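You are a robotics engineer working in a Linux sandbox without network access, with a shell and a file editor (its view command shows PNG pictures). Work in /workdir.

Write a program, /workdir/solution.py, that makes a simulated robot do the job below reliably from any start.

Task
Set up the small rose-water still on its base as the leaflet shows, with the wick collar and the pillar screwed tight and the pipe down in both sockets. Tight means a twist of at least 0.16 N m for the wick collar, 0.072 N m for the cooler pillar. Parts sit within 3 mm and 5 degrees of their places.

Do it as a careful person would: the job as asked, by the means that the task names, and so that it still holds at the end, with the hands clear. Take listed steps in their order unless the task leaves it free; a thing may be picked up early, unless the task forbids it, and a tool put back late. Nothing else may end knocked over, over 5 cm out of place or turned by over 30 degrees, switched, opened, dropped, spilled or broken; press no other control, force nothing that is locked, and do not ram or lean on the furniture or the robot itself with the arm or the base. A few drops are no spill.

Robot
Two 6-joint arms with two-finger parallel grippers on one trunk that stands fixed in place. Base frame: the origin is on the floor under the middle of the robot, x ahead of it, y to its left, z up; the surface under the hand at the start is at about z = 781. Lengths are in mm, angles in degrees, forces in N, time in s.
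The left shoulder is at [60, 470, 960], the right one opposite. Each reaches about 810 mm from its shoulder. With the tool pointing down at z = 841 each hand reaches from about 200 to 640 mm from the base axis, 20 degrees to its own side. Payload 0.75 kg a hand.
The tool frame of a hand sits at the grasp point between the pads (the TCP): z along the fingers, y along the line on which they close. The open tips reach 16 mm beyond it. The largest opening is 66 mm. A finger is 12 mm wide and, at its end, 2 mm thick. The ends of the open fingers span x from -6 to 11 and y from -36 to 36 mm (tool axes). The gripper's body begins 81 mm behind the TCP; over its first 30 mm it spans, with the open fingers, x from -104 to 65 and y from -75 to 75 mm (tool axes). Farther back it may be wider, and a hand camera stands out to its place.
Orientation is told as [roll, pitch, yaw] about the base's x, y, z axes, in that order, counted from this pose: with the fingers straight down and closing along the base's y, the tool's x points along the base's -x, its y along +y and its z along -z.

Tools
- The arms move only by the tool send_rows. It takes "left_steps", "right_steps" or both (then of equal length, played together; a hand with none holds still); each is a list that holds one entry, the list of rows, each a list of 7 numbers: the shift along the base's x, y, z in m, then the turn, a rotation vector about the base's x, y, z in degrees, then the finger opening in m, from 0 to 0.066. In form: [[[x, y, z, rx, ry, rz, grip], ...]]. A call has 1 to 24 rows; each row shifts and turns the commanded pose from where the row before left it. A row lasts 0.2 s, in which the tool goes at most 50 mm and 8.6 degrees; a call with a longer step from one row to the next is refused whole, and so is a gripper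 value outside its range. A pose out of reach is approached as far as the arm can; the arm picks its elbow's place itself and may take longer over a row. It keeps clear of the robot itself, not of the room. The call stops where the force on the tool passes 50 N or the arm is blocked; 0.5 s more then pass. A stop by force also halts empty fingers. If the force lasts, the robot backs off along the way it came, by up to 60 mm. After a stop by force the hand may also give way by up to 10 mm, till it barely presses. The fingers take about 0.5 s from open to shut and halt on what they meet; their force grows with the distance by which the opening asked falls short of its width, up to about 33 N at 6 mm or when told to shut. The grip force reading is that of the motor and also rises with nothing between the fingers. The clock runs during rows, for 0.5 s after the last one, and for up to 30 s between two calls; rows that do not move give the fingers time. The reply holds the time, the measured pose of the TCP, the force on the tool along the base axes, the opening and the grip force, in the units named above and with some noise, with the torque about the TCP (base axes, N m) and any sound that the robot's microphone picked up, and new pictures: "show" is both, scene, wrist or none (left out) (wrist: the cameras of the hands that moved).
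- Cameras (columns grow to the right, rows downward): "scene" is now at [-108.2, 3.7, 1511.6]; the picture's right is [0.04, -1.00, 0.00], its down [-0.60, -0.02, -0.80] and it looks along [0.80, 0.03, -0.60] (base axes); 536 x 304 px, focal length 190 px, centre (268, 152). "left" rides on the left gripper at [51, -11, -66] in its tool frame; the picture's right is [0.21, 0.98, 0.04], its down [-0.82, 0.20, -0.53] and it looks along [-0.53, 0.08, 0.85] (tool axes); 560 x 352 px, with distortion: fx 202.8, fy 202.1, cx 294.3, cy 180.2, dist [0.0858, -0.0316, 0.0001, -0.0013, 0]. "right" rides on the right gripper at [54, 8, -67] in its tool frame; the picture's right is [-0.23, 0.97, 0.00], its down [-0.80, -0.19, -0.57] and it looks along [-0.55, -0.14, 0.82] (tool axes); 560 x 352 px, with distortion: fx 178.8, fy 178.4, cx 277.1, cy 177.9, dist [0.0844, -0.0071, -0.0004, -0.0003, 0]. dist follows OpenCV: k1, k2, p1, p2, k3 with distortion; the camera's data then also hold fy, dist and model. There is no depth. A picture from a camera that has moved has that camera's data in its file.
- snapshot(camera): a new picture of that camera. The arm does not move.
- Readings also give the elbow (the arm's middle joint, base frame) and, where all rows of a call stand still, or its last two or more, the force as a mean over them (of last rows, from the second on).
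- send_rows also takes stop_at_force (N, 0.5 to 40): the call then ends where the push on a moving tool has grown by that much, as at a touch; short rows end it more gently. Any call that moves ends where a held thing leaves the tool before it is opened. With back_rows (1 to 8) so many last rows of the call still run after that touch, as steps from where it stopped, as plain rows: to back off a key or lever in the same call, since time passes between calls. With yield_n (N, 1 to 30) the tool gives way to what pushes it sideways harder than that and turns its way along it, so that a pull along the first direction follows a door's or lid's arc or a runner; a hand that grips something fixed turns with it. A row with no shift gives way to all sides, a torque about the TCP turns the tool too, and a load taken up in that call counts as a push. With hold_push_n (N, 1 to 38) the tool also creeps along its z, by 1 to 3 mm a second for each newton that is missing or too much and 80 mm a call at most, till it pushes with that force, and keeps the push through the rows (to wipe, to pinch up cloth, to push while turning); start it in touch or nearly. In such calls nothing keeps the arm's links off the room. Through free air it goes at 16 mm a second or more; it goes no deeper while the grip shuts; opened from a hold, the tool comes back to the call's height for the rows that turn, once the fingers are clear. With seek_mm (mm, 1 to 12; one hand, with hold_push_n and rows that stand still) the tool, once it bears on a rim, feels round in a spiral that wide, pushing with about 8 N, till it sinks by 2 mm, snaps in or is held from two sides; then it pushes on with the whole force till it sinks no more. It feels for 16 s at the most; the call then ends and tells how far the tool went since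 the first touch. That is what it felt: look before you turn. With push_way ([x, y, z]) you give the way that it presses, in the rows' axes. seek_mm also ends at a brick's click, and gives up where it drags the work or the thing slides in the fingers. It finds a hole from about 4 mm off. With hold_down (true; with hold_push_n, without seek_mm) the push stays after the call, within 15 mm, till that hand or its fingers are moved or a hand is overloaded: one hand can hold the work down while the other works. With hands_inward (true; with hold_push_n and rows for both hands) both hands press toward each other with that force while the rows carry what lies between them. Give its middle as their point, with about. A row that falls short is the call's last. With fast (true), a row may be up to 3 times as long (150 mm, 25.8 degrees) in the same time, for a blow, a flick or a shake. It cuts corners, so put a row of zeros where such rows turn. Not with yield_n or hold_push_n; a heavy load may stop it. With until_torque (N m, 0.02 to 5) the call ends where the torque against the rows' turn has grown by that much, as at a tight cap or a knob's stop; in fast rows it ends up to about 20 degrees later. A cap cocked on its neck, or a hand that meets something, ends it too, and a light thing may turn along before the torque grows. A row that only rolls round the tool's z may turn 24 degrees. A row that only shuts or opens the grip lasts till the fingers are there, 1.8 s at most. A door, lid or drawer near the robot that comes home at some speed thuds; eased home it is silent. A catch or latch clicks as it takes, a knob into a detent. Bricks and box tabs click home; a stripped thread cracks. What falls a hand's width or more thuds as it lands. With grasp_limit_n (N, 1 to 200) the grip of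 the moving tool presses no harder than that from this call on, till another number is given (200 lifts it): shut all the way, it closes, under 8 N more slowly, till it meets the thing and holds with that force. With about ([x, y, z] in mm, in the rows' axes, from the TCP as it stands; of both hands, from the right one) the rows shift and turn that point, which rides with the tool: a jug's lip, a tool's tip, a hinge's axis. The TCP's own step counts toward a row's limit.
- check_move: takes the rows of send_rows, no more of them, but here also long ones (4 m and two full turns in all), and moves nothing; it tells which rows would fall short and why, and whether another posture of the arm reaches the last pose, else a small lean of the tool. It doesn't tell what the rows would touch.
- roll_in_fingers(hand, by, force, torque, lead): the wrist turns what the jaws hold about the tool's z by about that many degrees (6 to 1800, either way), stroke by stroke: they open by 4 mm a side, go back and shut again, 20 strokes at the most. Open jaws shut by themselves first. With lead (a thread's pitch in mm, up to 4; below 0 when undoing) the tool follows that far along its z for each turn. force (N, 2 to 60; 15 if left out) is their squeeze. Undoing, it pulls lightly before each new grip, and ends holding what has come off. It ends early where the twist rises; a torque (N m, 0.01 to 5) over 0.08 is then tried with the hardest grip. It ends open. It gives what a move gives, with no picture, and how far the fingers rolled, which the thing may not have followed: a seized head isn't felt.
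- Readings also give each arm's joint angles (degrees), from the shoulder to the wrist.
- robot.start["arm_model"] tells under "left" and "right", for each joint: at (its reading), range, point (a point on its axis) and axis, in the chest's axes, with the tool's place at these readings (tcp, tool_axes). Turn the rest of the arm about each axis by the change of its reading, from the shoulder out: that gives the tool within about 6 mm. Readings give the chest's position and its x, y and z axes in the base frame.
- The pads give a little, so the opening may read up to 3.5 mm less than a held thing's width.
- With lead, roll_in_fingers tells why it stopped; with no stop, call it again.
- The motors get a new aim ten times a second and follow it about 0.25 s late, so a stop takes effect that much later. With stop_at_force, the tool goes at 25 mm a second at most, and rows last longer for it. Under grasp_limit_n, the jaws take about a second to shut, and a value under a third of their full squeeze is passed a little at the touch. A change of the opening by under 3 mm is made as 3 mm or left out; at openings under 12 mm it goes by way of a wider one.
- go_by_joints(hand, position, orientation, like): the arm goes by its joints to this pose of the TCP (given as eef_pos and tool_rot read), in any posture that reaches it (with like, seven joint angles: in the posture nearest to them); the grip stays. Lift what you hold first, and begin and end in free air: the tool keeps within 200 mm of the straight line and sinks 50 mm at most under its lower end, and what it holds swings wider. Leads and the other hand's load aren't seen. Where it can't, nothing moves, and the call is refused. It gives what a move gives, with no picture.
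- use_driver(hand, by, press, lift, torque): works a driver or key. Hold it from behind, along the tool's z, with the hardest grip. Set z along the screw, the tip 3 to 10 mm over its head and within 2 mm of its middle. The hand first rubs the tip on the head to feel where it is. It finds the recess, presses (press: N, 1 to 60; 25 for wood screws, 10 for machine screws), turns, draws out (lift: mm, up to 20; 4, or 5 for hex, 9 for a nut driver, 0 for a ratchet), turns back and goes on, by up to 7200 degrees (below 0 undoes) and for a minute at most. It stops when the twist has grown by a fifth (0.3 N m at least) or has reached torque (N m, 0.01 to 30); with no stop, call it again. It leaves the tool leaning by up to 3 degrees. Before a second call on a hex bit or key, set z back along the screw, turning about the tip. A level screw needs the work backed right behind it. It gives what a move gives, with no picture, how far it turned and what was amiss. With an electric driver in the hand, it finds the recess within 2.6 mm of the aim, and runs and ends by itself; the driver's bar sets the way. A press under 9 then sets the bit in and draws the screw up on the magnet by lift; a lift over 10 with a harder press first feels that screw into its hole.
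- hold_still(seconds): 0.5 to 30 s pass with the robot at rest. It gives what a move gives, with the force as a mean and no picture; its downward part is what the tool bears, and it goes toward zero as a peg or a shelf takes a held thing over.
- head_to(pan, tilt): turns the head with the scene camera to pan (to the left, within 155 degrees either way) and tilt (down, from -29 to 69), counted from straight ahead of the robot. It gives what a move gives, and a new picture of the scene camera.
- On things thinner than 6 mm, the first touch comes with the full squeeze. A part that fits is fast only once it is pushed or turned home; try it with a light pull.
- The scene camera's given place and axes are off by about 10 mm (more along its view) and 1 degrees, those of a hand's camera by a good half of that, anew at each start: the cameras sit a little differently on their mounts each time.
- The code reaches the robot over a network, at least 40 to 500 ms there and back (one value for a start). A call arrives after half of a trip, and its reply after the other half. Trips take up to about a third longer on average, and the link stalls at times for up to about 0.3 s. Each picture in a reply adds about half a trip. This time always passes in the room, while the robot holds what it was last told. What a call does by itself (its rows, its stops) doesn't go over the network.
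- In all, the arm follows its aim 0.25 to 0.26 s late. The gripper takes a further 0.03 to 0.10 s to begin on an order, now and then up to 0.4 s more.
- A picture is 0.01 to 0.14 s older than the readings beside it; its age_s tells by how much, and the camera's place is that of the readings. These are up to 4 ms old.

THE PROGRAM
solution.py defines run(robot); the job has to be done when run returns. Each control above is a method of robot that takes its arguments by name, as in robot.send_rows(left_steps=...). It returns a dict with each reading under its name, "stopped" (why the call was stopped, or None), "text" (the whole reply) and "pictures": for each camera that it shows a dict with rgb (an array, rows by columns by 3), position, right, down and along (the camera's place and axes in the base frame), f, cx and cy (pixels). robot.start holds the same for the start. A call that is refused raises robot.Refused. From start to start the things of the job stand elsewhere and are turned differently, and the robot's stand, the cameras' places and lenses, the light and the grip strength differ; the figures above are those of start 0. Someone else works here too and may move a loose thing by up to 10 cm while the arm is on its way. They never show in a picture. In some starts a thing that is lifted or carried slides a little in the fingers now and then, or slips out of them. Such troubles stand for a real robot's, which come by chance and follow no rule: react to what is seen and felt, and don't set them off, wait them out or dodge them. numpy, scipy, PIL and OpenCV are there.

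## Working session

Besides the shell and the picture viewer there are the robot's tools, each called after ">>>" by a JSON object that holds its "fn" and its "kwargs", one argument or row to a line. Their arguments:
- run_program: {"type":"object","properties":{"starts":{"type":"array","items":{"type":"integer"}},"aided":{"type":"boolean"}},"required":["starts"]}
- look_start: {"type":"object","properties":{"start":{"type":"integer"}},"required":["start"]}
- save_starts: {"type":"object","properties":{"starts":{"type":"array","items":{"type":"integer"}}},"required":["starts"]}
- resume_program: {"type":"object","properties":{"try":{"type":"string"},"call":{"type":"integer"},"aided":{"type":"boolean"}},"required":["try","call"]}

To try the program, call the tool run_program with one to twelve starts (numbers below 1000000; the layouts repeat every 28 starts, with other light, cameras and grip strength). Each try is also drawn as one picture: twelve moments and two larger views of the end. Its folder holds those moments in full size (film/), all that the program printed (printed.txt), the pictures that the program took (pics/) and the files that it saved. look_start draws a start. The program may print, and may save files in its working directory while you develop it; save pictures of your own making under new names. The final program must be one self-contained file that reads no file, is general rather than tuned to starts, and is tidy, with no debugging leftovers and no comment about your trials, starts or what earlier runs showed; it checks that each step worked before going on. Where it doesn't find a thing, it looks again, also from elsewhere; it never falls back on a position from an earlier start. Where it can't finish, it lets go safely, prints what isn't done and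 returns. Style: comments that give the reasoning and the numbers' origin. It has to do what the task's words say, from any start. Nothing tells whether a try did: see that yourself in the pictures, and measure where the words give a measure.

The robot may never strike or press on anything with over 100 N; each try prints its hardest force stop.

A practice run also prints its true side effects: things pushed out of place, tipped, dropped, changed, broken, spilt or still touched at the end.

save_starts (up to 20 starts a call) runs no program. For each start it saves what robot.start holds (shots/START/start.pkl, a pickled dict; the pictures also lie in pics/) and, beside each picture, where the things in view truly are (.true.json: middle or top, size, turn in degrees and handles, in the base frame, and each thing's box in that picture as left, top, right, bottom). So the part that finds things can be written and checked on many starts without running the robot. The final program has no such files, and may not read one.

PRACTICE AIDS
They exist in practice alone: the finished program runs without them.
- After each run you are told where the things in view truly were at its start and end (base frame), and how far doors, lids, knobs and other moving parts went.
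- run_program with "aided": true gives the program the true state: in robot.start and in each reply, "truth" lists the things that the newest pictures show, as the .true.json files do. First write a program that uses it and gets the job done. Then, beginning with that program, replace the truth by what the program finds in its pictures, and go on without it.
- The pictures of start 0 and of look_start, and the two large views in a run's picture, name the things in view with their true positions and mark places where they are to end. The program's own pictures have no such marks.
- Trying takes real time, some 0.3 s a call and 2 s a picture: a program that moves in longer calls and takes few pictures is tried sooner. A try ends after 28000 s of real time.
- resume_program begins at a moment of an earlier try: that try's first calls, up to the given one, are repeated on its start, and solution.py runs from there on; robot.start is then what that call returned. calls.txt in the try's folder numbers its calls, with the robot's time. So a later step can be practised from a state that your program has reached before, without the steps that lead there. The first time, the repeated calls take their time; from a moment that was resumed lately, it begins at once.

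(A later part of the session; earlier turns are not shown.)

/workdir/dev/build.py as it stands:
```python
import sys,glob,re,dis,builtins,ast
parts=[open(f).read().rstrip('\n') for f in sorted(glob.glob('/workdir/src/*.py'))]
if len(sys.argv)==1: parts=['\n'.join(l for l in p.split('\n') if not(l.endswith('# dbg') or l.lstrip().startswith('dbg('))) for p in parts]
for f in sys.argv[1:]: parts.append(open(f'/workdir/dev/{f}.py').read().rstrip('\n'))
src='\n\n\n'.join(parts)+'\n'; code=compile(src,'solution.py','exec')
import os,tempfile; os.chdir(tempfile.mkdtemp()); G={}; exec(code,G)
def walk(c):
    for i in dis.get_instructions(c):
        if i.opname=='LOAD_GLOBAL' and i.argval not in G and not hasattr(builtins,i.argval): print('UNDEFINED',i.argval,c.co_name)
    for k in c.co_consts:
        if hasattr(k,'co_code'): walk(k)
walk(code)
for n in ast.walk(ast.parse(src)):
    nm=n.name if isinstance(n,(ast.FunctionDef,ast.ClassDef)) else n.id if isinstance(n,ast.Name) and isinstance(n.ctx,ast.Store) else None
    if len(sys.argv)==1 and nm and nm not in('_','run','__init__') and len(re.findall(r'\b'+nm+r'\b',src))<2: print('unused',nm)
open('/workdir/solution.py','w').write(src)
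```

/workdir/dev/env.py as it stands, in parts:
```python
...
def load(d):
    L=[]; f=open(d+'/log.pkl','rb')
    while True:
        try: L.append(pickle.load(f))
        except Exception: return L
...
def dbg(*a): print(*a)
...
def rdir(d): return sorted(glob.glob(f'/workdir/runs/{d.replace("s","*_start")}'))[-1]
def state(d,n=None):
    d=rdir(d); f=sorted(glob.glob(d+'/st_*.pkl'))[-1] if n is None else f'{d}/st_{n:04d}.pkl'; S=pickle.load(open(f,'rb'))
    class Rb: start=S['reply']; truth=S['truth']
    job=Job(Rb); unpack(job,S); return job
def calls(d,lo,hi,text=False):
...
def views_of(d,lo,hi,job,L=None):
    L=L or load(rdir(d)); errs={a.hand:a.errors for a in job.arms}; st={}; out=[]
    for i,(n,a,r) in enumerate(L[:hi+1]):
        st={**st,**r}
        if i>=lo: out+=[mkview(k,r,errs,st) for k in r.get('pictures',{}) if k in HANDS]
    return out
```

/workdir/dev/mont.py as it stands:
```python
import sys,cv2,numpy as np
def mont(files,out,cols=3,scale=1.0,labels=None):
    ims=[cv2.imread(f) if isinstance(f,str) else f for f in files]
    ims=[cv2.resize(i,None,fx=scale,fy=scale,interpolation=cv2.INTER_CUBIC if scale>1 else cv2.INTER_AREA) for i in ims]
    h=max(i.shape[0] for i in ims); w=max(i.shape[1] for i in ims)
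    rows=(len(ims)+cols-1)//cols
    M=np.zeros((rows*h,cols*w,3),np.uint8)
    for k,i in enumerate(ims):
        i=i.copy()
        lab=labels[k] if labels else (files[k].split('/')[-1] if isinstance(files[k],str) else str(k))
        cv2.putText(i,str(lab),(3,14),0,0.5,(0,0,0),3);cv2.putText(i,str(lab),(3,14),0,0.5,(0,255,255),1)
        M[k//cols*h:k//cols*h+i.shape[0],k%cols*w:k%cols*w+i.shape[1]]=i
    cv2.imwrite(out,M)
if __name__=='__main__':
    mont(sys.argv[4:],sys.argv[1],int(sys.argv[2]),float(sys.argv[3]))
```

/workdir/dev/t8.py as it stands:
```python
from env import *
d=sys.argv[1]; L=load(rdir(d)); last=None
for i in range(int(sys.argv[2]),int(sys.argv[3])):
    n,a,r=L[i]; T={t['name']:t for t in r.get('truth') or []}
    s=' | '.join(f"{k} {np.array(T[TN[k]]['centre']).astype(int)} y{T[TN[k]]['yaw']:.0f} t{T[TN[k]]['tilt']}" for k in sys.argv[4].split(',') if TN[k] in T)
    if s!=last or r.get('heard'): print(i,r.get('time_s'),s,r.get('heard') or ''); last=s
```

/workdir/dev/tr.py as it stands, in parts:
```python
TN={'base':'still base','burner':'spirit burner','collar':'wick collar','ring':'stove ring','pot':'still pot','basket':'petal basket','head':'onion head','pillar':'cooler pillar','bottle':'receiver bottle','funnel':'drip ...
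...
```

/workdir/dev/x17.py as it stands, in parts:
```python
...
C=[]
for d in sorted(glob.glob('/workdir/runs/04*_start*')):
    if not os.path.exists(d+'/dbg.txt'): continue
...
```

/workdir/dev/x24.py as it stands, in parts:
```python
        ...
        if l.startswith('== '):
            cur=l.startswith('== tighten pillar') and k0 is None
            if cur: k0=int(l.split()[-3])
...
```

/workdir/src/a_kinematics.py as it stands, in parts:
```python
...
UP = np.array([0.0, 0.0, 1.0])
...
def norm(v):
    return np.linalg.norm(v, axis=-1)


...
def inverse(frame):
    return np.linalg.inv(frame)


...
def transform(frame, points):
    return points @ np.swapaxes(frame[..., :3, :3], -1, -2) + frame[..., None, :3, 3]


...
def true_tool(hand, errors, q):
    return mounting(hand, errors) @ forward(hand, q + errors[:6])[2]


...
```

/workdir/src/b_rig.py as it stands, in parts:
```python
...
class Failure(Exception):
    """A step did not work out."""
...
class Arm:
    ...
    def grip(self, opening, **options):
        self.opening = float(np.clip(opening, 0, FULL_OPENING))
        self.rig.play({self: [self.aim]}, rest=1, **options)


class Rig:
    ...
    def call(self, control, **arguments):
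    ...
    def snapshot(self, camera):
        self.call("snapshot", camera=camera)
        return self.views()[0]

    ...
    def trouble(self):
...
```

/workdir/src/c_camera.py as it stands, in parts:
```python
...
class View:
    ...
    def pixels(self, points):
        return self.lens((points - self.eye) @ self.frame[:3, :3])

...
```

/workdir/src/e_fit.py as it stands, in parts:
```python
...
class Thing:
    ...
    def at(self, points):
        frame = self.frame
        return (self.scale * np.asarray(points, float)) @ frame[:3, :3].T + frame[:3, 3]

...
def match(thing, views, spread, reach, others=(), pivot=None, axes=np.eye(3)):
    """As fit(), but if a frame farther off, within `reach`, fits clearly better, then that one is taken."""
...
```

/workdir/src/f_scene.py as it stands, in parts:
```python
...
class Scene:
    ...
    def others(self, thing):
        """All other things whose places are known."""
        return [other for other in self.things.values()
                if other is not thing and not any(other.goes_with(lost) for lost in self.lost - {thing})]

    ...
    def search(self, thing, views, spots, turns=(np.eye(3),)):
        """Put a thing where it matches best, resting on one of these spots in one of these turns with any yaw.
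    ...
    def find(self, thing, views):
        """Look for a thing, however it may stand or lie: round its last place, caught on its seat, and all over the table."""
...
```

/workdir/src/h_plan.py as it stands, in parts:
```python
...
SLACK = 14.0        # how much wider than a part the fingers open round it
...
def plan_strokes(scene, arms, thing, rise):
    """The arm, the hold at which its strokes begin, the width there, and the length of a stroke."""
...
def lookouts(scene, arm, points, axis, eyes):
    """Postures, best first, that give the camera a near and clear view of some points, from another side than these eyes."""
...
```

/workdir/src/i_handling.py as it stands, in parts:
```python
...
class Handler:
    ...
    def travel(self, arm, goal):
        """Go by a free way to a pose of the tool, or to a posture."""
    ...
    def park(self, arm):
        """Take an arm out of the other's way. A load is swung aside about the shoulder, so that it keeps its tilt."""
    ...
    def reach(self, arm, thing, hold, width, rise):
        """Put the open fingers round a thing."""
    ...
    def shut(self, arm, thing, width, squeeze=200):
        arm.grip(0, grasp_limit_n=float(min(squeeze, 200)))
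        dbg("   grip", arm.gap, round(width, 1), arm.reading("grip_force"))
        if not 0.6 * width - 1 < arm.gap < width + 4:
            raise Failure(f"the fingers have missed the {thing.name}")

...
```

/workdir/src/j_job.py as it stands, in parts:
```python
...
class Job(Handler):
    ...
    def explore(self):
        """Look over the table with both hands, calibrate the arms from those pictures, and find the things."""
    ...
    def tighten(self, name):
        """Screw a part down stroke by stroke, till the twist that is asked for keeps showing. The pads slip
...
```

```bash
cd /workdir; grep -n "^def \|^class " src/h_plan.py src/e_fit.py; sed -n '/^def lookouts/,/^def [a-z]/p' src/h_plan.py; sed -n '/^def plan_strokes/,/^def [a-z]/p' src/h_plan.py;  sed -n '/^def best_stroke/,/^def [a-z]/p' src/h_plan.py; sed -n '/^def fit/,/^def [a-z]/p' src/e_fit.py
```

```text
src/h_plan.py:13:class Grip:
src/h_plan.py:56:def strain(q):
src/h_plan.py:63:def burden(q, load):
src/h_plan.py:70:def stand_off(tool, distance=55.0, rise=0.5):
src/h_plan.py:75:def swung(hold, angles, pitch=0.0):
src/h_plan.py:80:def tool_costs(room, tools, widths, lift=0.0, rise=0.5):
src/h_plan.py:101:class Holds:
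src/h_plan.py:159:def meeting_place(scene, thing, hands, lean):
src/h_plan.py:182:def allowed_lean(thing):
src/h_plan.py:187:def plan_passage(scene, arms, thing, put):
src/h_plan.py:217:def best_stroke(costs):
src/h_plan.py:226:def plan_strokes(scene, arms, thing, rise):
src/h_plan.py:244:def hold_like(arm, width, tilt, leeway=40):
src/h_plan.py:250:def direct_cost(scene, arm, thing, put):
src/h_plan.py:256:def hold_for(frame, lift):
src/h_plan.py:261:def resting_places(scene, thing):
src/h_plan.py:280:def vantage(scene, arm, tool, mouth):
src/h_plan.py:298:def lookouts(scene, arm, points, axis, eyes):
src/h_plan.py:325:def far_reach(base, frames):
src/h_plan.py:333:def nearer_place(scene):
src/e_fit.py:8:class Thing:
src/e_fit.py:43:def edge_code(pixels, normals):
src/e_fit.py:48:def picture_edges(rgb):
src/e_fit.py:66:def edge_evidence(rgb):
src/e_fit.py:79:def behind_balls(eye, points, centres, radii):
src/e_fit.py:85:def visible_outline(thing, view, others=()):
src/e_fit.py:105:def fit(thing, views, spread, others=(), pivot=None, axes=np.eye(3), tolerance=3.0):
src/e_fit.py:141:def edge_support(view, pairs):
src/e_fit.py:150:def likeness(thing, frames, views, count=64):
src/e_fit.py:173:def likeliest(thing, frames, views, count, keep):
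src/e_fit.py:177:def scattered(thing, frames, reach, pivot=None, axes=np.eye(3)):
src/e_fit.py:185:def contenders(thing, frames, views, keep):
src/e_fit.py:195:def breed(thing, frames, views, reach, pivot=None, axes=np.eye(3)):
src/e_fit.py:204:def merit(share, length):
src/e_fit.py:209:def match(thing, views, spread, reach, others=(), pivot=None, axes=np.eye(3)):
src/e_fit.py:225:def match_load(arm, views, others):
def lookouts(scene, arm, points, axis, eyes):
    """Postures, best first, that give the camera a near and clear view of some points, from another side than these eyes."""
    count, middle = 25000, points.mean(0)
    # Heights show best from the side; the rim of a seat hides least from above.
    bearings, slopes, rolls, distances, squints = RANDOM.uniform([0, 25, 0, 110, -15], [360, 95, 360, 330, 30], (count, 5)).T
    cameras = (pose(middle, about(2, bearings) @ about(1, 180 + slopes) @ about(2, rolls))
               @ pose(-np.outer(distances, UP), about(0, -squints)))
    q, ways = arm.joints_for(cameras @ inverse(arm.view.frame) @ arm.view.tool), cameras[:, :3, 3] - middle
    seen = arm.view.sees(transform(arm.view.frame @ inverse(cameras), points))
    apart = np.min([angle_between(ways, eye - middle) for eye in eyes], 0)
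    # A long thing that is seen end on shows as little as one that is far away.
    remoteness = norm(points.std(0)) / norm(unit(points - cameras[:, None, :3, 3]).std(1))
    costs = (remoteness / 12 + np.maximum(70 - apart, 0) / 2.5 + np.abs(angle_between(ways, axis) - 62) / 4
             - 80 * seen.mean(1) + strain(q) / 4)
    room, order = Room(scene, arm), np.argsort(costs)[:np.isfinite(costs).sum()]
    batches = (batch[room.clearance(q[batch], tool_balls(arm.opening), 40) > 35] for batch in np.array_split(order, 12))
    some = list(islice(chain.from_iterable(batches), 250))
    triangles = np.vstack([other.at(other.shape.triangles) for other in scene.others(None) if other.carrier]
                          + [np.zeros((0, 3, 3))])
    centres, radii = arm_balls(arm.other, arm.other.q, tool_balls(arm.other.gap))

    def screened(eye):
        return np.mean(hidden(eye, points, triangles) | behind_balls(eye, points, centres, radii + 4))

    return q[sorted(some, key=lambda k: costs[k] + 60 * screened(cameras[k, :3, 3]))]


def far_reach(base, frames):
def plan_strokes(scene, arms, thing, rise):
    """The arm, the hold at which its strokes begin, the width there, and the length of a stroke."""
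    holds, plans = Holds(thing), []
    for arm in arms:
        room = Room(scene, arm, thing, None if arm.other.load else PARKED)
        costs = np.maximum(*(tool_costs(room, thing.frame @ pose(-sunk * UP) @ holds.tools, holds.widths, rise=rise)
                             for sunk in (0, max(scene.misfit(thing.name)[1], 0))))
        # In the air the part can be turned to the hand, which then only has to roll.
        prices, spans = best_stroke(costs + holds.cost * (1 if rise else 20))
        index = prices.argmin()
        plans.append((prices[index], arm, holds.tools[index], holds.widths[index], spans[index]))
    price, *plan = min(plans, key=lambda plan: plan[0])
    dbg("  strokes", round(price, 1), plan[0].hand, angle_between(plan[1][:3, 2], -UP).round(), plan[1][2, 3].round(), plan[3])
    if not np.isfinite(price):
        raise Failure(f"no hand has room to turn the {thing.name}")
    return plan


def hold_like(arm, width, tilt, leeway=40):
def best_stroke(costs):
    """For each row of holds the run of bearings that gives the longest clockwise stroke for its strain.
    Returns, by the hold that a stroke starts at, its price and its length."""
    rows, spans = costs.reshape(-1, len(BEARINGS)), np.arange(2, 25)
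    worst = np.maximum.accumulate([np.roll(rows, k, 1).ravel() for k in range(spans[-1] + 1)])
    prices = worst[spans] + 150 / spans[:, None]
    return prices.min(0), BEARINGS[spans[prices.argmin(0)]]


def plan_strokes(scene, arms, thing, rise):
def fit(thing, views, spread, others=(), pivot=None, axes=np.eye(3), tolerance=3.0):
    """Draw the thing's outline onto the nearest edges of the pictures. `spread` is how far its shift (3),
    its turn about the pivot (3) and its size (in percent) may be off. Returns the share of the outline that
    the pictures bear out, and the outline's length in pixels."""
    pivot = thing.shape.middle if pivot is None else pivot
    axes = block_diag(axes, axes, 1)
    stiffness = axes * np.maximum(spread, 1e-3) ** -2.0 @ axes.T
    total, matched, length = np.zeros(7), 0, 0
    for step in range(12):
        if step % 6 == 0:
            outlines = [(view, *visible_outline(thing, view, others)) for view in views]
        width = max(0.6, tolerance * 0.75 ** step)
        normal, pull, matched, length = stiffness, -stiffness @ total, 0, 0
        for view, local, across, weight in outlines:
            points = thing.at(local)
            pixels = view.pixels(points)
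            tree, strength = view.edges
            distance, index = tree.query(edge_code(pixels, across))
            slope = ((view.pixels(points + 0.1 * np.eye(3)[:, None]) - pixels) * across).sum(-1).T / 0.1
            lever = points - thing.at(pivot)
            slope = np.c_[slope, np.radians(np.cross(lever, slope)), (lever * slope).sum(1) / 100]
            trust = weight * np.minimum(strength[index] / 10, 1) / (1 + (distance / width / 1.5) ** 2) ** 2
            # Neighbouring pixels share their errors, so about ten count as one measurement.
            weighted = slope.T * trust / (10 * width ** 2)
            normal = normal + weighted @ slope
            pull = pull + weighted @ ((tree.data[index, :2] - pixels) * across).sum(1)
            matched += weight @ ((distance < 1.6) * np.minimum(strength[index] / 6, 1))
            length += weight.sum()
        change = np.linalg.solve(normal, pull)
        total += change
        place, rot = thing.at(pivot) + change[:3], turn(change[3:6]) @ thing.frame[:3, :3]
        thing.scale *= 1 + change[6] / 100
        thing.frame = pose(place - rot @ pivot * thing.scale, rot)
    return matched / max(length, 1), length


def edge_support(view, pairs):
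```

```bash
cd /workdir && cat > dev/x27.py <<'E'
class Enough(Exception): pass
def run(robot):
    robot = Rec(robot); job = Job(robot); job.explore()
    left, right = job.arms; base = job.scene.things['base']
    job.park(right)
    left.view = job.rig.snapshot('left')
    pts = np.vstack([base.at(np.array([[150,-80,20],[40,-60,20],[-72,-54,25],[-72,0,230],[91,56,60.]]))])
    qs = lookouts(job.scene, left, pts, UP, [right.view.eye])
    eyes = (true_tool('left', left.errors, qs))[:, :3, 3]
    loc = transform(inverse(base.frame), eyes)
    q = qs[(loc[:, 0] < -70) & (loc[:, 1] < -60)][0]
    job.travel(left, q)
    plain = job.rig.play; count = [0]
    def play(paths, **o):
        plain(paths, **o)
        if job.turned['pillar'] > 0 or right.opening == 0:
            robot.snapshot(camera='left'); dbg('snap', robot.n, right.opening, job.turned['pillar'])
            if job.turned['pillar'] > 500: raise Enough
    job.rig.play = play
    try: job.tighten('pillar')
    except (Enough, Failure) as e: print('end', e, job.turned['pillar'])
E
python3 dev/build.py rec x27
```

```text
(no output)
```

>>> {"fn": "resume_program", "kwargs": {
  "try": "050_start124",
  "call": 581,
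  "aided": true
}}

```text
start 124: the program ran to its end; ended at 1142 s after 127 calls; force stops 0; side effects: the hand isn't clear of rs pillar; picture: runs/052_start124/film.png
truly, at the start (base frame, mm): still base middle [581.0, -40.0, 800.0], turned -82.0 degrees; spirit burner middle [570.0, 215.0, 822.0], turned -29.0 degrees; stove ring middle [530.0, 371.0, 839.0], turned -90.0 degrees; still pot middle [713.0, 320.0, 847.0], turned -146.0 degrees; petal basket middle [469.0, 248.0, 834.0], turned 121.0 degrees; onion head middle [662.0, 218.0, 845.0], turned 28.0 degrees; receiver bottle middle [351.0, -403.0, 843.0], turned -104.0 degrees; drip funnel middle [337.0, -272.0, 803.0], turned -106.0 degrees; cooler drum middle [508.0, -315.0, 838.0], turned -117.0 degrees; swan neck pipe middle [579.0, -418.0, 830.0], turned -117.0 degrees; wick collar middle [358.0, -331.0, 818.0], turned -18.0 degrees; cooler pillar middle [479.0, -451.0, 870.0], turned -58.0 degrees; still cooler board middle [477.0, -366.0, 808.0], turned -117.0 degrees
truly, at the end (base frame, mm): still base middle [581.0, -41.0, 800.0], turned -82.0 degrees; spirit burner middle [569.0, 32.0, 814.0], turned -110.0 degrees; stove ring middle [570.0, 32.0, 839.0], turned 117.0 degrees; still pot middle [566.0, 32.0, 915.0], turned -159.0 degrees; onion head middle [794.0, 93.0, 814.0], turned -21.0 degrees; receiver bottle middle [351.0, -403.0, 843.0], turned -104.0 degrees; drip funnel middle [337.0, -272.0, 803.0], turned -106.0 degrees; cooler drum middle [508.0, -315.0, 838.0], turned -117.0 degrees; swan neck pipe middle [579.0, -418.0, 830.0], turned -117.0 degrees; wick collar middle [569.0, 32.0, 836.0], turned 179.0 degrees; cooler pillar middle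 [652.0, -127.0, 889.0], turned -168.0 degrees; leaflet middle [796.0, -380.0, 915.0], turned -98.0 degrees; still cooler board middle [477.0, -366.0, 808.0], turned -117.0 degrees; sugar loaf middle [1011.0, -53.0, 897.0], turned 31.0 degrees; kitchen scale tare button middle [944.0, 71.0, 802.0], slid to -0.0 (shut 0.0, open 2.0)
truly, parts that move: kitchen scale tare button slides from 0 (shut) to 2 (open) mm: -0 at the start, -0 to -0 on the way, -0 at the end
end something was heard to fall 400.0
```

```bash
cd /workdir/dev && cat > jl.py <<'E'
from env import *
import env; env.dbg=lambda*a:0
d=sys.argv[1]; L=load(rdir(d)); job=state('050s124',581)
snaps=[l.split() for l in open(rdir(d)+'/dbg.txt') if l.startswith('snap')]
V=[views_of(d,int(s[1])-581,int(s[1])-581,job,L)[0] for s in snaps]
sc=job.scene; base=sc.things['base']
print(match(base,[V[0]],[2,2,1.5,.3,.3,1.5],[8,8,5,1,1,4],sc.others(base)))
pickle.dump((V,snaps,job.scene),open('/tmp/jl.pkl','wb'))
cv2.imwrite('/tmp/a.png',np.vstack([np.hstack([V[0].rgb,V[-3].rgb]),np.hstack([V[-2].rgb,V[-1].rgb])])[...,::-1])
E
python3 jl.py 052s124
```

```text
(np.float64(0.6166977751783644), np.float64(627.2134447545159))
```

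View /tmp/a.png

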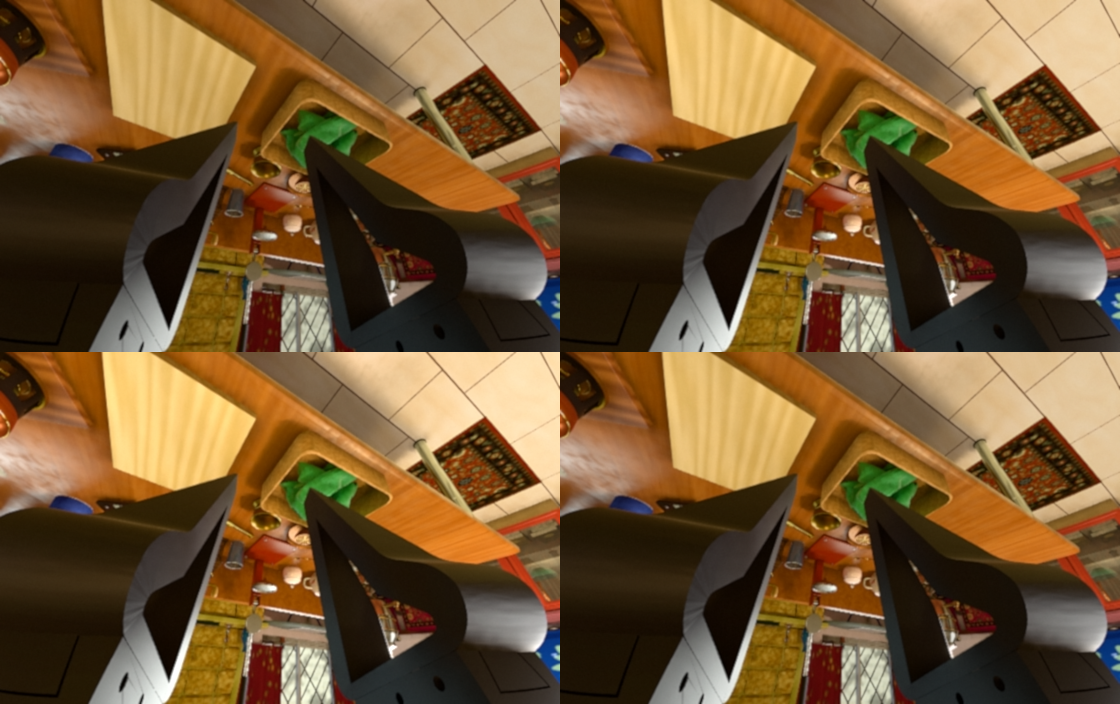

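```bash
cd /workdir && sed -i "s/    plain = job.rig.play; count = \[0\]/    plain = job.rig.play; job.park = lambda arm: None/" dev/x27.py && python3 dev/build.py rec x27 && cd dev && python3 -c "
from env import *
calls('052s124',108,127)" | grep -v snapshot | cut -c1-150; python3 t8.py 052s124 1 128 head,pot,ring,base,pillar | cut -c1-200 | tail -25
```

```text
109 r 1 [3. 1. 0.] [-0.  0.  0.] 31 gap 31.0 1127.6 [ 649. -123.  916.] [ 22.  53.  46.  40.  52. -64.] F [-19.  -7.  -1.] 
111 r 1 [-1.  2. -1.] [-0.  0.  0.] 31 gap 31.0 1128.8 [ 649. -123.  916.] [ 22.  53.  45.  40.  52. -64.] F [-11.  -6.   1.] 
113 r 1 [-1.  1. -1.] [-0.  0.  0.] 31 gap 31.0 1130.0 [ 650. -122.  916.] [ 22.  53.  45.  40.  52. -64.] F [2. 0. 4.] 
115 r 1 [-1. -0. -1.] [-0.  0.  0.] 31 gap 31.0 1131.2 [ 648. -123.  912.] [ 22.  53.  45.  40.  52. -65.] F [-17.  -6.  -0.] 
117 r 2 [0. 0. 0.] [0. 0. 0.] 0 gap 16.8 1133.2 [ 649. -123.  912.] [ 22.  53.  45.  40.  53. -64.] F [-18.  -8.   1.] 
119 r 3 [-2.  2. 28.] [  3.  -3. -19.] 0 gap 16.8 1134.8 [ 646. -121.  916.] [ 26.  44.  62.  31.  31. -46.] F [14.  6. -1.] 
121 r 3 [-2.  5.  5.] [  3.  -1. -19.] 0 gap 16.8 1136.7 [ 644. -116.  921.] [32. 42. 66. -8. 21.  6.] F [17. 10. -1.] 
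123 r 3 [ -1.   3. -23.] [  0.   1. -19.] 0 gap 16.9 1138.5 [ 644. -112.  924.] [ 38.  45.  61. -42.  33.  53.] F [-8. -8.  1.] 
125 r 3 [3. 0. 4.] [  1.  -1. -20.] 0 gap 16.8 1140.2 [ 647. -112.  928.] [ 42.  55.  42. -49.  56.  69.] F [-13. -12.   0.] 
127 r 2 [0. 0. 0.] [0. 0. 0.] 31 gap 30.8 1141.8 [ 647. -112.  928.] [ 42.  55.  42. -49.  56.  69.] F [-0.  0.  2.] 
56 1081.4 pot [569  35 910] y-156 t0 | ring [570  34 839] y119 t0 | base [581 -41 800] y-82 t0 | pillar [ 652 -126  890] y112 t0 
57 None pot [569  35 910] y-156 t0 | ring [570  34 839] y119 t0 | base [581 -41 800] y-82 t0 | pillar [ 652 -126  890] y111 t0 
58 1083.2 pot [569  35 910] y-156 t0 | ring [570  34 839] y119 t0 | base [581 -41 800] y-82 t0 | pillar [ 652 -126  890] y92 t0 
60 1084.8 pot [569  35 910] y-156 t0 | ring [570  34 839] y119 t0 | base [581 -41 800] y-82 t0 | pillar [ 652 -126  890] y72 t0 
61 None pot [569  35 910] y-156 t0 | ring [570  34 839] y119 t0 | base [581 -41 800] y-82 t0 | pillar [ 652 -126  890] y71 t0 
66 None head [568  36 986] y-36 t0 | pot [569  35 910] y-156 t0 | ring [570  34 839] y119 t0 | base [581 -41 800] y-82 t0 | pillar [ 652 -126  890] y71 t0 
77 1098.8 head [568  36 986] y-36 t0 | pot [569  35 910] y-156 t0 | ring [570  34 839] y119 t0 | base [581 -41 800] y-82 t0 | pillar [ 652 -126  890] y52 t0 
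79 1100.4 head [568  36 986] y-36 t0 | pot [569  35 910] y-156 t0 | ring [570  34 839] y119 t0 | base [581 -41 800] y-82 t0 | pillar [ 652 -126  889] y32 t0 
81 1102.1 head [568  36 986] y-36 t0 | pot [569  35 910] y-156 t0 | ring [570  34 839] y118 t0 | base [581 -41 800] y-82 t0 | pillar [ 651 -126  889] y12 t0 
83 1103.9 head [568  36 986] y-36 t0 | pot [569  35 910] y-156 t0 | ring [570  34 839] y118 t0 | base [581 -41 800] y-82 t0 | pillar [ 651 -126  889] y-8 t0 
89 None pot [569  35 910] y-156 t0 | ring [570  34 839] y118 t0 | base [581 -41 800] y-82 t0 | pillar [ 651 -126  889] y-8 t0 
94 1114.1 pot [569  35 910] y-156 t0 | ring [570  34 839] y118 t0 | base [580 -41 800] y-82 t0 | pillar [ 651 -126  889] y-9 t0 
96 1115.8 pot [569  35 910] y-156 t0 | ring [570  34 839] y119 t0 | base [581 -41 800] y-81 t0 | pillar [ 652 -126  889] y-28 t0 
97 None pot [569  35 910] y-156 t0 | ring [570  34 839] y119 t0 | base [581 -41 800] y-81 t0 | pillar [ 653 -126  889] y-28 t0 
98 1117.4 pot [570  35 910] y-155 t0 | ring [570  34 839] y119 t0 | base [582 -41 800] y-81 t0 | pillar [ 654 -126  889] y-48 t0 
99 None pot [570  35 910] y-155 t0 | ring [570  34 839] y119 t0 | base [582 -41 800] y-81 t0 | pillar [ 654 -126  889] y-49 t0 
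100 1119.1 pot [570  35 910] y-155 t0 | ring [570  34 839] y119 t0 | base [582 -41 800] y-81 t0 | pillar [ 653 -126  889] y-68 t0 
102 1120.9 pot [570  35 910] y-155 t0 | ring [570  34 839] y119 t0 | base [582 -41 800] y-81 t0 | pillar [ 653 -126  889] y-88 t0 
117 1133.2 pot [570  35 910] y-155 t0 | ring [570  34 839] y119 t0 | base [582 -41 800] y-81 t0 | pillar [ 653 -126  889] y-89 t0 
119 1134.8 pot [570  35 910] y-155 t0 | ring [570  34 839] y119 t0 | base [582 -41 800] y-81 t0 | pillar [ 653 -126  889] y-108 t0 
121 1136.7 pot [570  35 910] y-155 t0 | ring [570  34 839] y119 t0 | base [582 -41 800] y-81 t0 | pillar [ 653 -126  889] y-129 t0 
123 1138.5 pot [569  35 910] y-156 t0 | ring [570  34 839] y119 t0 | base [581 -41 800] y-82 t0 | pillar [ 652 -127  889] y-148 t0 
124 None pot [569  35 910] y-156 t0 | ring [570  34 839] y119 t0 | base [581 -41 800] y-82 t0 | pillar [ 652 -127  889] y-149 t0 
125 1140.2 pot [569  35 910] y-156 t0 | ring [570  34 839] y119 t0 | base [581 -41 800] y-82 t0 | pillar [ 652 -127  889] y-168 t0 
127 1141.8 pot [566  32 915] y-159 t18 | ring [570  32 839] y117 t0 | base [581 -41 800] y-82 t0 | pillar [ 652 -127  889] y-168 t0 thud
```

>>> {"fn": "resume_program", "kwargs": {
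  "try": "050_start124",
  "call": 581,
  "aided": true
}}

```text
start 124: the program ran to its end; ended at 1156 s after 146 calls; force stops 0; side effects: rs pillar is still touched; picture: runs/053_start124/film.png
truly, at the start (base frame, mm): still base middle [581.0, -40.0, 800.0], turned -82.0 degrees; spirit burner middle [570.0, 215.0, 822.0], turned -29.0 degrees; stove ring middle [530.0, 371.0, 839.0], turned -90.0 degrees; still pot middle [713.0, 320.0, 847.0], turned -146.0 degrees; petal basket middle [469.0, 248.0, 834.0], turned 121.0 degrees; onion head middle [662.0, 218.0, 845.0], turned 28.0 degrees; receiver bottle middle [351.0, -403.0, 843.0], turned -104.0 degrees; drip funnel middle [337.0, -272.0, 803.0], turned -106.0 degrees; cooler drum middle [508.0, -315.0, 838.0], turned -117.0 degrees; swan neck pipe middle [579.0, -418.0, 830.0], turned -117.0 degrees; wick collar middle [358.0, -331.0, 818.0], turned -18.0 degrees; cooler pillar middle [479.0, -451.0, 870.0], turned -58.0 degrees; still cooler board middle [477.0, -366.0, 808.0], turned -117.0 degrees
truly, at the end (base frame, mm): still base middle [581.0, -41.0, 800.0], turned -82.0 degrees; spirit burner middle [569.0, 33.0, 814.0], turned -111.0 degrees; stove ring middle [570.0, 34.0, 839.0], turned 118.0 degrees; still pot middle [569.0, 35.0, 910.0], turned -156.0 degrees; onion head middle [568.0, 36.0, 986.0], turned -36.0 degrees; receiver bottle middle [351.0, -403.0, 843.0], turned -104.0 degrees; drip funnel middle [337.0, -272.0, 803.0], turned -106.0 degrees; cooler drum middle [508.0, -315.0, 838.0], turned -117.0 degrees; swan neck pipe middle [579.0, -418.0, 830.0], turned -117.0 degrees; cooler pillar middle [651.0, -127.0, 889.0], turned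 54.0 degrees; leaflet middle [796.0, -380.0, 915.0], turned -98.0 degrees; still cooler board middle [477.0, -366.0, 808.0], turned -117.0 degrees; still pot board middle [618.0, 305.0, 793.0], turned -103.0 degrees; sugar loaf middle [1011.0, -53.0, 897.0], turned 31.0 degrees; kitchen scale tare button middle [944.0, 71.0, 802.0], slid to -0.0 (shut 0.0, open 2.0)
truly, parts that move: kitchen scale tare button slides from 0 (shut) to 2 (open) mm: -0 at the start, -0 to -0 on the way, -0 at the end
end  520.0
```

```bash
cd /workdir/dev && python3 jl.py 053s124
```

```text
(np.float64(0.6663863866879137), np.float64(2846.4772391798438))
```

View /tmp/a.png

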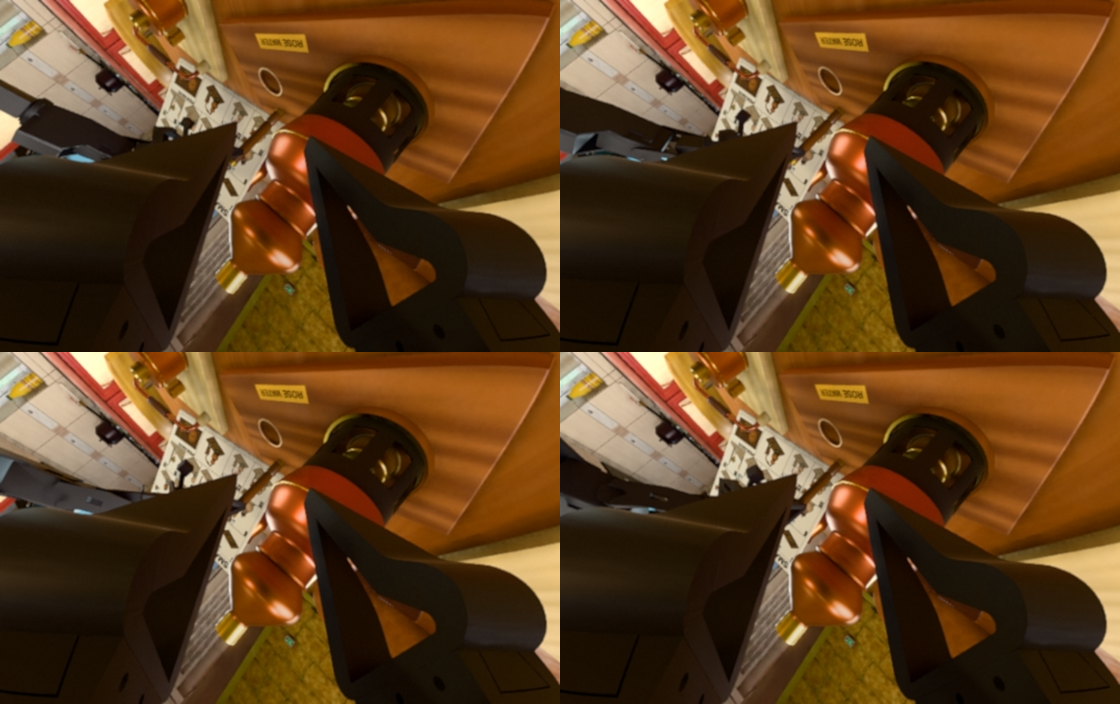

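```bash
cd /workdir/dev && cat > jl2.py <<'E'
from env import *
V,snaps,sc=pickle.load(open('/tmp/jl.pkl','rb'))
P=np.float32([[283,43],[268,80],[232,277],[250,235],[205,110],[450,175]]).reshape(-1,1,2)
g=[cv2.cvtColor(v.rgb,cv2.COLOR_RGB2GRAY) for v in V]
prev=None
for s,im in list(zip(snaps,g))[:52]:
    q,_,_=cv2.calcOpticalFlowPyrLK(g[0],im,P,None,winSize=(31,31),maxLevel=1,criteria=(3,50,1e-4))
    d=(q-P)[:,0]
    print(s[2][:2],s[3],' | '.join('%5.2f %5.2f'%tuple(x) for x in d[[0,1,2,5,4]]))
print([round(norm(V[0].eye-p)/200,2) for p in (sc.things['base'].at(np.array([40,-60,20.])),sc.things['head'].middle)])
E
python3 jl2.py
```

```text
0. 0  0.00  0.00 |  0.00  0.00 |  0.00  0.00 |  0.00  0.00 |  0.00  0.00
0. 0 -0.07  0.08 | -0.02  0.05 | -0.24  0.15 | -0.01  0.17 | -0.18  0.13
0. 20.0 -0.13  0.02 | -0.01 -0.03 | -0.19  0.06 | -0.04  0.68 | -0.14 -0.10
0. 40.0 -0.25 -0.31 | -0.19 -0.20 | -0.42  0.09 | -0.31 -0.24 |  0.31  0.13
0. 60.0 -0.24 -0.33 | -0.19 -0.28 | -0.37  0.01 | -0.29  0.36 | -0.20  0.05
31 80.0 -0.21 -0.32 | -0.17 -0.25 | -0.30 -0.00 | -0.30  0.13 | -0.16  0.07
31 80.0 -0.13 -0.29 | -0.13 -0.27 | -0.20 -0.02 | -0.27  0.09 |  0.03 -0.02
31 80.0 -0.13 -0.29 | -0.12 -0.31 | -0.13 -0.07 | -0.28  0.39 |  0.06 -0.12
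31 80.0 -0.12 -0.30 | -0.12 -0.30 | -0.16 -0.04 | -0.27  0.21 |  0.06 -0.09
31 80.0 -0.12 -0.31 | -0.12 -0.31 | -0.12 -0.06 | -0.27  0.32 |  0.06 -0.11
31 80.0 -0.10 -0.31 | -0.11 -0.35 | -0.08 -0.10 | -0.22  0.49 |  0.06 -0.11
0. 80.0 -0.17 -0.15 | -0.11 -0.29 | -0.09 -0.18 | -0.22  0.85 |  0.03 -0.14
0. 80.0 -0.24 -0.19 | -0.14 -0.19 | -0.32  0.00 | -0.25  0.19 | -0.14  0.11
0. 100.0 -0.25 -0.36 | -0.22 -0.24 | -0.44  0.08 | -0.37 -0.31 | -0.01 -0.04
0. 120.0 -0.47 -1.06 | -0.54 -0.93 | -0.53 -0.35 | -1.02  0.42 |  0.25  0.06
0. 140.0 -0.50 -1.14 | -0.57 -0.91 | -0.66 -0.25 | -1.04 -0.16 | -0.17  0.05
31 160.0 -0.38 -1.06 | -0.50 -0.98 | -0.33 -0.49 | -1.02  0.53 | -0.15  0.01
31 160.0 -0.34 -1.05 | -0.48 -0.99 | -0.30 -0.47 | -0.99  0.46 | -0.11  0.13
31 160.0 -0.33 -1.06 | -0.47 -1.01 | -0.25 -0.51 | -0.95  0.62 | -0.08 -0.02
31 160.0 -0.34 -1.07 | -0.48 -0.96 | -0.39 -0.39 | -1.01  0.04 | -0.09  0.14
31 160.0 -0.33 -1.07 | -0.47 -0.99 | -0.31 -0.44 | -0.96  0.31 |  0.02 -0.05
31 160.0 -0.33 -1.08 | -0.46 -1.03 | -0.27 -0.49 | -0.94  0.51 |  0.04 -0.15
0. 160.0 -0.33 -1.09 | -0.47 -0.93 | -0.41 -0.36 | -0.94 -0.13 |  0.09 -0.12
0. 160.0 -0.37 -1.11 | -0.47 -1.02 | -0.31 -0.48 | -0.96  0.38 | -0.10  0.05
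0. 180.0 -0.35 -1.11 | -0.47 -0.89 | -0.52 -0.31 | -0.94 -0.57 |  0.06 -0.04
0. 200.0 -0.31 -1.30 | -0.51 -1.19 | -0.32 -0.47 | -1.17 -0.02 |  0.40  0.07
0. 220.0 -0.35 -1.09 | -0.46 -0.99 | -0.25 -0.49 | -1.05  0.24 | -0.04 -0.00
31 240.0 -0.40 -1.13 | -0.49 -0.99 | -0.37 -0.46 | -1.06  0.11 | -0.07 -0.00
31 240.0 -0.35 -1.12 | -0.45 -1.09 | -0.18 -0.57 | -0.99  0.69 |  0.03 -0.17
31 240.0 -0.35 -1.13 | -0.46 -0.98 | -0.37 -0.40 | -0.97 -0.23 |  0.09 -0.11
0. 240.0 -0.27 -1.40 | -0.54 -1.24 | -0.38 -0.46 | -1.15 -0.12 |  0.09 -0.15
0. 240.0 -0.21 -1.36 | -0.51 -1.26 | -0.23 -0.48 | -1.03  0.15 |  0.01  0.05
0. 260.0 -0.19 -1.34 | -0.48 -1.24 | -0.17 -0.49 | -1.04  0.24 |  0.07 -0.06
0. 280.0 -0.26 -1.26 | -0.43 -1.11 | -0.21 -0.47 | -0.93 -0.15 |  0.50  0.03
0. 300.0 -0.31 -0.87 | -0.36 -0.75 | -0.28 -0.51 | -0.86  0.07 | -0.02 -0.02
31 320.0 -0.33 -0.89 | -0.39 -0.68 | -0.44 -0.36 | -0.84 -0.49 |  0.02  0.00
31 320.0 -0.27 -0.88 | -0.36 -0.77 | -0.25 -0.42 | -0.80 -0.09 |  0.14 -0.21
31 320.0 -0.26 -0.88 | -0.34 -0.82 | -0.17 -0.48 | -0.79  0.19 |  0.13 -0.22
0. 320.0 -0.29 -0.96 | -0.37 -0.81 | -0.30 -0.37 | -0.80 -0.28 |  0.14 -0.17
0. 320.0 -0.22 -0.87 | -0.33 -0.85 | -0.07 -0.57 | -0.75  0.36 |  0.02  0.00
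0. 340.0 -0.22 -0.88 | -0.29 -0.89 |  0.00 -0.58 | -0.71  0.63 |  0.05 -0.11
0. 360.0 -0.25 -0.91 | -0.32 -0.79 | -0.21 -0.43 | -0.78 -0.23 |  0.53 -0.01
0. 380.0 -0.19 -0.85 | -0.30 -0.73 | -0.16 -0.39 | -0.77 -0.28 |  0.08 -0.03
31 400.0 -0.24 -0.88 | -0.30 -0.81 | -0.13 -0.48 | -0.76  0.32 |  0.00 -0.07
31 400.0 -0.19 -0.87 | -0.29 -0.82 | -0.12 -0.41 | -0.75  0.13 |  0.17 -0.22
31 400.0 -0.21 -0.88 | -0.30 -0.80 | -0.14 -0.42 | -0.76 -0.11 |  0.19 -0.20
0. 400.0 -0.12 -0.83 | -0.25 -0.81 |  0.06 -0.45 | -0.70  0.21 |  0.19 -0.20
0. 400.0 -0.09 -0.80 | -0.21 -0.87 |  0.23 -0.57 | -0.62  0.74 |  0.05 -0.05
0. 420.0 -0.19 -0.87 | -0.28 -0.78 | -0.08 -0.45 | -0.73 -0.10 |  0.13 -0.14
0. 440.0 -0.23 -0.99 | -0.29 -0.91 | -0.07 -0.44 | -0.75  0.03 |  0.49 -0.01
0. 460.0 -0.28 -1.03 | -0.35 -0.90 | -0.16 -0.48 | -0.77 -0.26 |  0.07 -0.07
31 480.0 -0.26 -1.03 | -0.33 -0.94 | -0.13 -0.47 | -0.72  0.03 |  0.05 -0.08
[np.float64(1.41), np.float64(0.94)]
```

```bash
cd /workdir/dev && python3 -c "
from env import *
calls('042s23',653,657);calls('046s104',854,860)" | cut -c1-140; python3 t8.py 042s23 650 658 head | tail -2;  python3 t8.py 046s104 850 861 head | tail -3; python3 t8.py 050s124 725 734 head,pot | tail -3
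```

```text
653 snapshot 
654 r 1 [ 0. -0.  0.] [ 0. -0.  0.] 30 gap 30.8 1234.5 [ 600. -157.  919.] [ 19.  49.  48.  39.  70. -80.] F [-19.  -6.  -1.] 
655 r 2 [0. 0. 0.] [0. 0. 0.] 0 gap 15.9 1236.2 [ 601. -157.  920.] [ 19.  50.  47.  39.  71. -80.] F [-19.  -6.   0.] 
656 r 3 [-3.  3. 23.] [  2.  -1. -20.] 0 gap 15.9 1237.7 [ 600. -158.  921.] [ 21.  40.  66.  38.  51. -67.] F [20.  8. -2.] 
657 r 3 [-0.  0. -1.] [  2.   1. -20.] 0 gap 15.7 1239.2 [ 599. -157.  921.] [ 25.  34.  75.  27.  35. -43.] F [13.  5. -1.] 
854 r 7 [  3.  -9. -11.] [-4.  1. 40.] 30 gap 29.8 1330.5 [611.  18. 913.] [ 37.  57.  40.  29.  34. -40.] F [-17. -11.   1.] 
855 snapshot 
856 r 1 [ 1.  0. -0.] [-0.  0.  0.] 30 gap 29.8 1331.7 [612.  19. 913.] [ 37.  58.  39.  29.  34. -41.] F [-18. -12.   0.] 
857 r 2 [0. 0. 0.] [0. 0. 0.] 0 gap 15.5 1333.3 [611.  19. 913.] [ 37.  58.  38.  29.  36. -40.] F [-21. -13.   2.] 
858 r 3 [-4.  7. 38.] [  4.  -2. -19.] 0 gap 15.8 1334.6 [612.  20. 918.] [43. 55. 46. -8. 25.  7.] F [19. 17. -3.] 
859 r 3 [ -0.   1. -27.] [  0.   1. -20.] 0 gap 15.8 1335.9 [612.  20. 924.] [ 48.  60.  35. -41.  39.  49.] F [-12. -18.   2.] 
860 r 2 [0. 0. 0.] [0. 0. 0.] 30 gap 29.8 1337.1 [609.  24. 923.] [ 49.  60.  35. -42.  40.  49.] F [ -8. -10.   2.] 
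650 1226.5 head [546   7 975] y-32 t0 
657 1239.2 head [949 -98 810] y-47 t120 thud
850 1324.6 head [519 144 979] y4 t0 
859 1335.9 head [232 -80 676] y101 t78 thud
860 1337.1 head [ 1134 -1130    47] y-65 t98 thud, thud, thud
731 1224.2 head [701 140 956] y-42 t17 | pot [567  30 915] y-166 t14 
732 1225.6 head [1006  473  814] y68 t120 | pot [567  30 915] y-165 t14 thud, thud
733 1227.0 head [1006  474  813] y68 t119 | pot [567  30 915] y-165 t14 
```

```bash
cd /workdir/dev && cat > hy.py <<'E'
from env import *
import re
rows=[]
for d in sorted(glob.glob('/workdir/runs/04*')+glob.glob('/workdir/runs/050*')):
    if not os.path.exists(d+'/log.pkl'): continue
    t=open(d+'/dbg.txt').read(); m=re.search(r'== tighten pillar call (\d+)',t)
    if not m: continue
    a=int(m.group(1)); m=re.search(r'== \w+ \w* ?call (\d+)',t[m.end():]); b=int(m.group(1)) if m else 9999
    f=open(d+'/log.pkl','rb'); X=[]
    for i in range(b):
        try: _,_,r=pickle.load(f)
        except Exception: break
        if i<a-40: continue
        T={x['name']:x for x in r.get('truth') or []}
        if TN['head'] in T and TN['pot'] in T:
            h,p=T[TN['head']],T[TN['pot']]; o=np.subtract(h['centre'],p['centre'])
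            if norm(o[:2])<5: X.append((*o[:2],(h['yaw']-p['yaw'])%360,*h['centre'][:2],h['yaw']))
    if X:
        X=np.array(X); rows.append((d[-12:].split('/')[-1],X,'SOUND' in t[t.find('== tighten pillar'):t.find('== seat bottle')]))
pickle.dump(rows,open('hy.pkl','wb'))
E
timeout 570 python3 hy.py; python3 - <<'E'
import pickle,numpy as np
R=pickle.load(open('/workdir/dev/hy.pkl','rb')); o=[]
for n,X,s in R:
    y=(X[:,2]+15)%30-15; k=len(X)//4
    o.append((abs(np.median(y)),n,y[:k].mean().round(1),y[-k:].mean().round(1),np.hypot(*X[:k,:2].mean(0)).round(1),np.hypot(*X[k:,:2].mean(0)).round(1),int(np.median(X[:,2])),s))
o.sort()
for x in o[:16]: print(*x[1:])
print(len(o),np.percentile([x[4] for x in o],[10,50,90]),np.percentile([x[5] for x in o],[10,50,90]))
E
```

```text
041_start20 -1.0 -0.3 1.2 1.2 30 False
045_start45 1.0 0.3 1.0 1.3 300 False
046_start104 0.0 -0.2 0.7 1.0 0 True
050_start124 0.0 0.1 1.2 1.3 120 True
042_start19 1.0 1.1 0.6 0.4 91 False
042_start23 -1.0 -1.0 1.0 0.7 29 True
046_start101 2.0 1.0 1.4 1.4 301 False
046_start108 -1.5 -1.0 1.1 1.0 359 False
049_start118 -1.0 -1.3 0.1 0.6 59 False
050_start121 1.0 1.4 1.0 1.0 331 False
040_start14 -2.5 -1.1 0.1 1.0 28 False
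041_start11 2.0 2.1 1.3 0.9 332 False
041_start16 -2.0 -1.8 1.1 1.1 178 False
041_start17 -2.5 -2.6 0.5 0.9 118 False
041_start5 2.3 2.3 0.9 1.0 152 False
045_start49 2.0 2.8 1.0 1.1 272 False
73 [0.  0.6 1.1] [0.2  0.7  1.08]
```

```bash
cd /workdir && cat > dev/x28.py <<'E'
def run(robot):
    robot = Rec(robot); job = Job(robot); job.explore()
    thing = job.scene.things['pillar']
    arm, hold, width, span = plan_strokes(job.scene, job.arms, thing, 0.5)
    job.park(arm.other); job.reach(arm, thing, hold, width, 0.5)
    what = None
    try:
        job.shut(arm, thing, width, 22)
        for i in range(8):
            what = 'hold', i
            job.rig.call('hold_still', seconds=30)
            if job.rig.trouble(): raise Failure(job.rig.trouble())
        for i in range(60):
            what = 'soft', i
            arm.grip(0, grasp_limit_n=2.0); arm.grip(width + 5); arm.grip(0, grasp_limit_n=3.0); arm.grip(0, grasp_limit_n=22.0)
        for i in range(80):
            what = 'open', i
            arm.grip(width + SLACK)
            what = 'shut', i
            job.shut(arm, thing, width, 22)
    except Failure as e: print(e)
    print(what)
E
python3 dev/build.py rec x28
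```

```text
(no output)
```

>>> {"fn": "resume_program", "kwargs": {
  "try": "050_start124",
  "call": 581,
  "aided": true
}}

```text
start 124: the program ran to its end; ended at 1405 s after 117 calls; force stops 0; side effects: the hand isn't clear of rs pillar; picture: runs/054_start124/film.png
truly, at the start (base frame, mm): still base middle [581.0, -40.0, 800.0], turned -82.0 degrees; spirit burner middle [570.0, 215.0, 822.0], turned -29.0 degrees; stove ring middle [530.0, 371.0, 839.0], turned -90.0 degrees; still pot middle [713.0, 320.0, 847.0], turned -146.0 degrees; petal basket middle [469.0, 248.0, 834.0], turned 121.0 degrees; onion head middle [662.0, 218.0, 845.0], turned 28.0 degrees; receiver bottle middle [351.0, -403.0, 843.0], turned -104.0 degrees; drip funnel middle [337.0, -272.0, 803.0], turned -106.0 degrees; cooler drum middle [508.0, -315.0, 838.0], turned -117.0 degrees; swan neck pipe middle [579.0, -418.0, 830.0], turned -117.0 degrees; wick collar middle [358.0, -331.0, 818.0], turned -18.0 degrees; cooler pillar middle [479.0, -451.0, 870.0], turned -58.0 degrees; still cooler board middle [477.0, -366.0, 808.0], turned -117.0 degrees
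truly, at the end (base frame, mm): still base middle [581.0, -40.0, 800.0], turned -82.0 degrees; spirit burner middle [569.0, 34.0, 814.0], turned -110.0 degrees; stove ring middle [570.0, 34.0, 839.0], turned 117.0 degrees; still pot middle [571.0, 34.0, 910.0], turned -157.0 degrees; petal basket middle [570.0, 34.0, 937.0], turned 7.0 degrees; onion head middle [837.0, 167.0, 823.0], turned 133.0 degrees; receiver bottle middle [351.0, -403.0, 843.0], turned -104.0 degrees; drip funnel middle [337.0, -272.0, 803.0], turned -106.0 degrees; cooler drum middle [508.0, -315.0, 838.0], turned -117.0 degrees; swan neck pipe middle [579.0, -418.0, 830.0], turned -117.0 degrees; wick collar middle [569.0, 34.0, 836.0], turned 179.0 degrees; cooler pillar middle [652.0, -125.0, 890.0], turned -127.0 degrees; leaflet middle [796.0, -380.0, 915.0], turned -98.0 degrees; still cooler board middle [477.0, -366.0, 808.0], turned -117.0 degrees; sugar loaf middle [1011.0, -53.0, 897.0], turned 31.0 degrees; kitchen scale tare button middle [945.0, 71.0, 802.0], slid to -0.0 (shut 0.0, open 2.0)
truly, parts that move: kitchen scale tare button slides from 0 (shut) to 2 (open) mm: -0 at the start, -0 to -0 on the way, -0 at the end
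something was heard to fall
('soft', 24)
```

```bash
cd /workdir; python3 dev/build.py; cd dev; cat > fc.py <<'E'
from env import *
import env,re; env.dbg=lambda*a:0
d=sys.argv[1]; t=open(rdir(d)+'/dbg.txt').read(); L=load(rdir(d)); ims=[]
for name in('pot','head'):
    a=int(re.search(rf'== seat {name} call (\d+)',t).group(1)); job=state(d,a); V=views_of(d,a+1,a+14,job,L); th=job.scene.things[name]
    for v in V[:2]:
        print(name,match(th,[v],[2,2,1.5,.2,.2,0],[8,8,5,1,1,0],job.scene.others(th)),norm(v.eye-th.middle))
    c=v.pixels(th.middle).astype(int); im=cv2.getRectSubPix(v.rgb,(160,160),tuple(map(float,c))); ims.append(cv2.resize(im,None,fx=4,fy=4,interpolation=cv2.INTER_CUBIC))
cv2.imwrite('/tmp/a.png',np.hstack(ims)[...,::-1])
E
python3 fc.py 050s124
```

```text
pot (np.float64(0.6619847898507841), np.float64(719.7248638016389)) 150.67613704934732
pot (np.float64(0.7578819270213183), np.float64(687.7288377182624)) 125.97492629113636
head (np.float64(0.774060764032773), np.float64(413.5503656192793)) 151.1573101179406
head (np.float64(0.7907828386767061), np.float64(426.35148178198784)) 126.88097057848137
```

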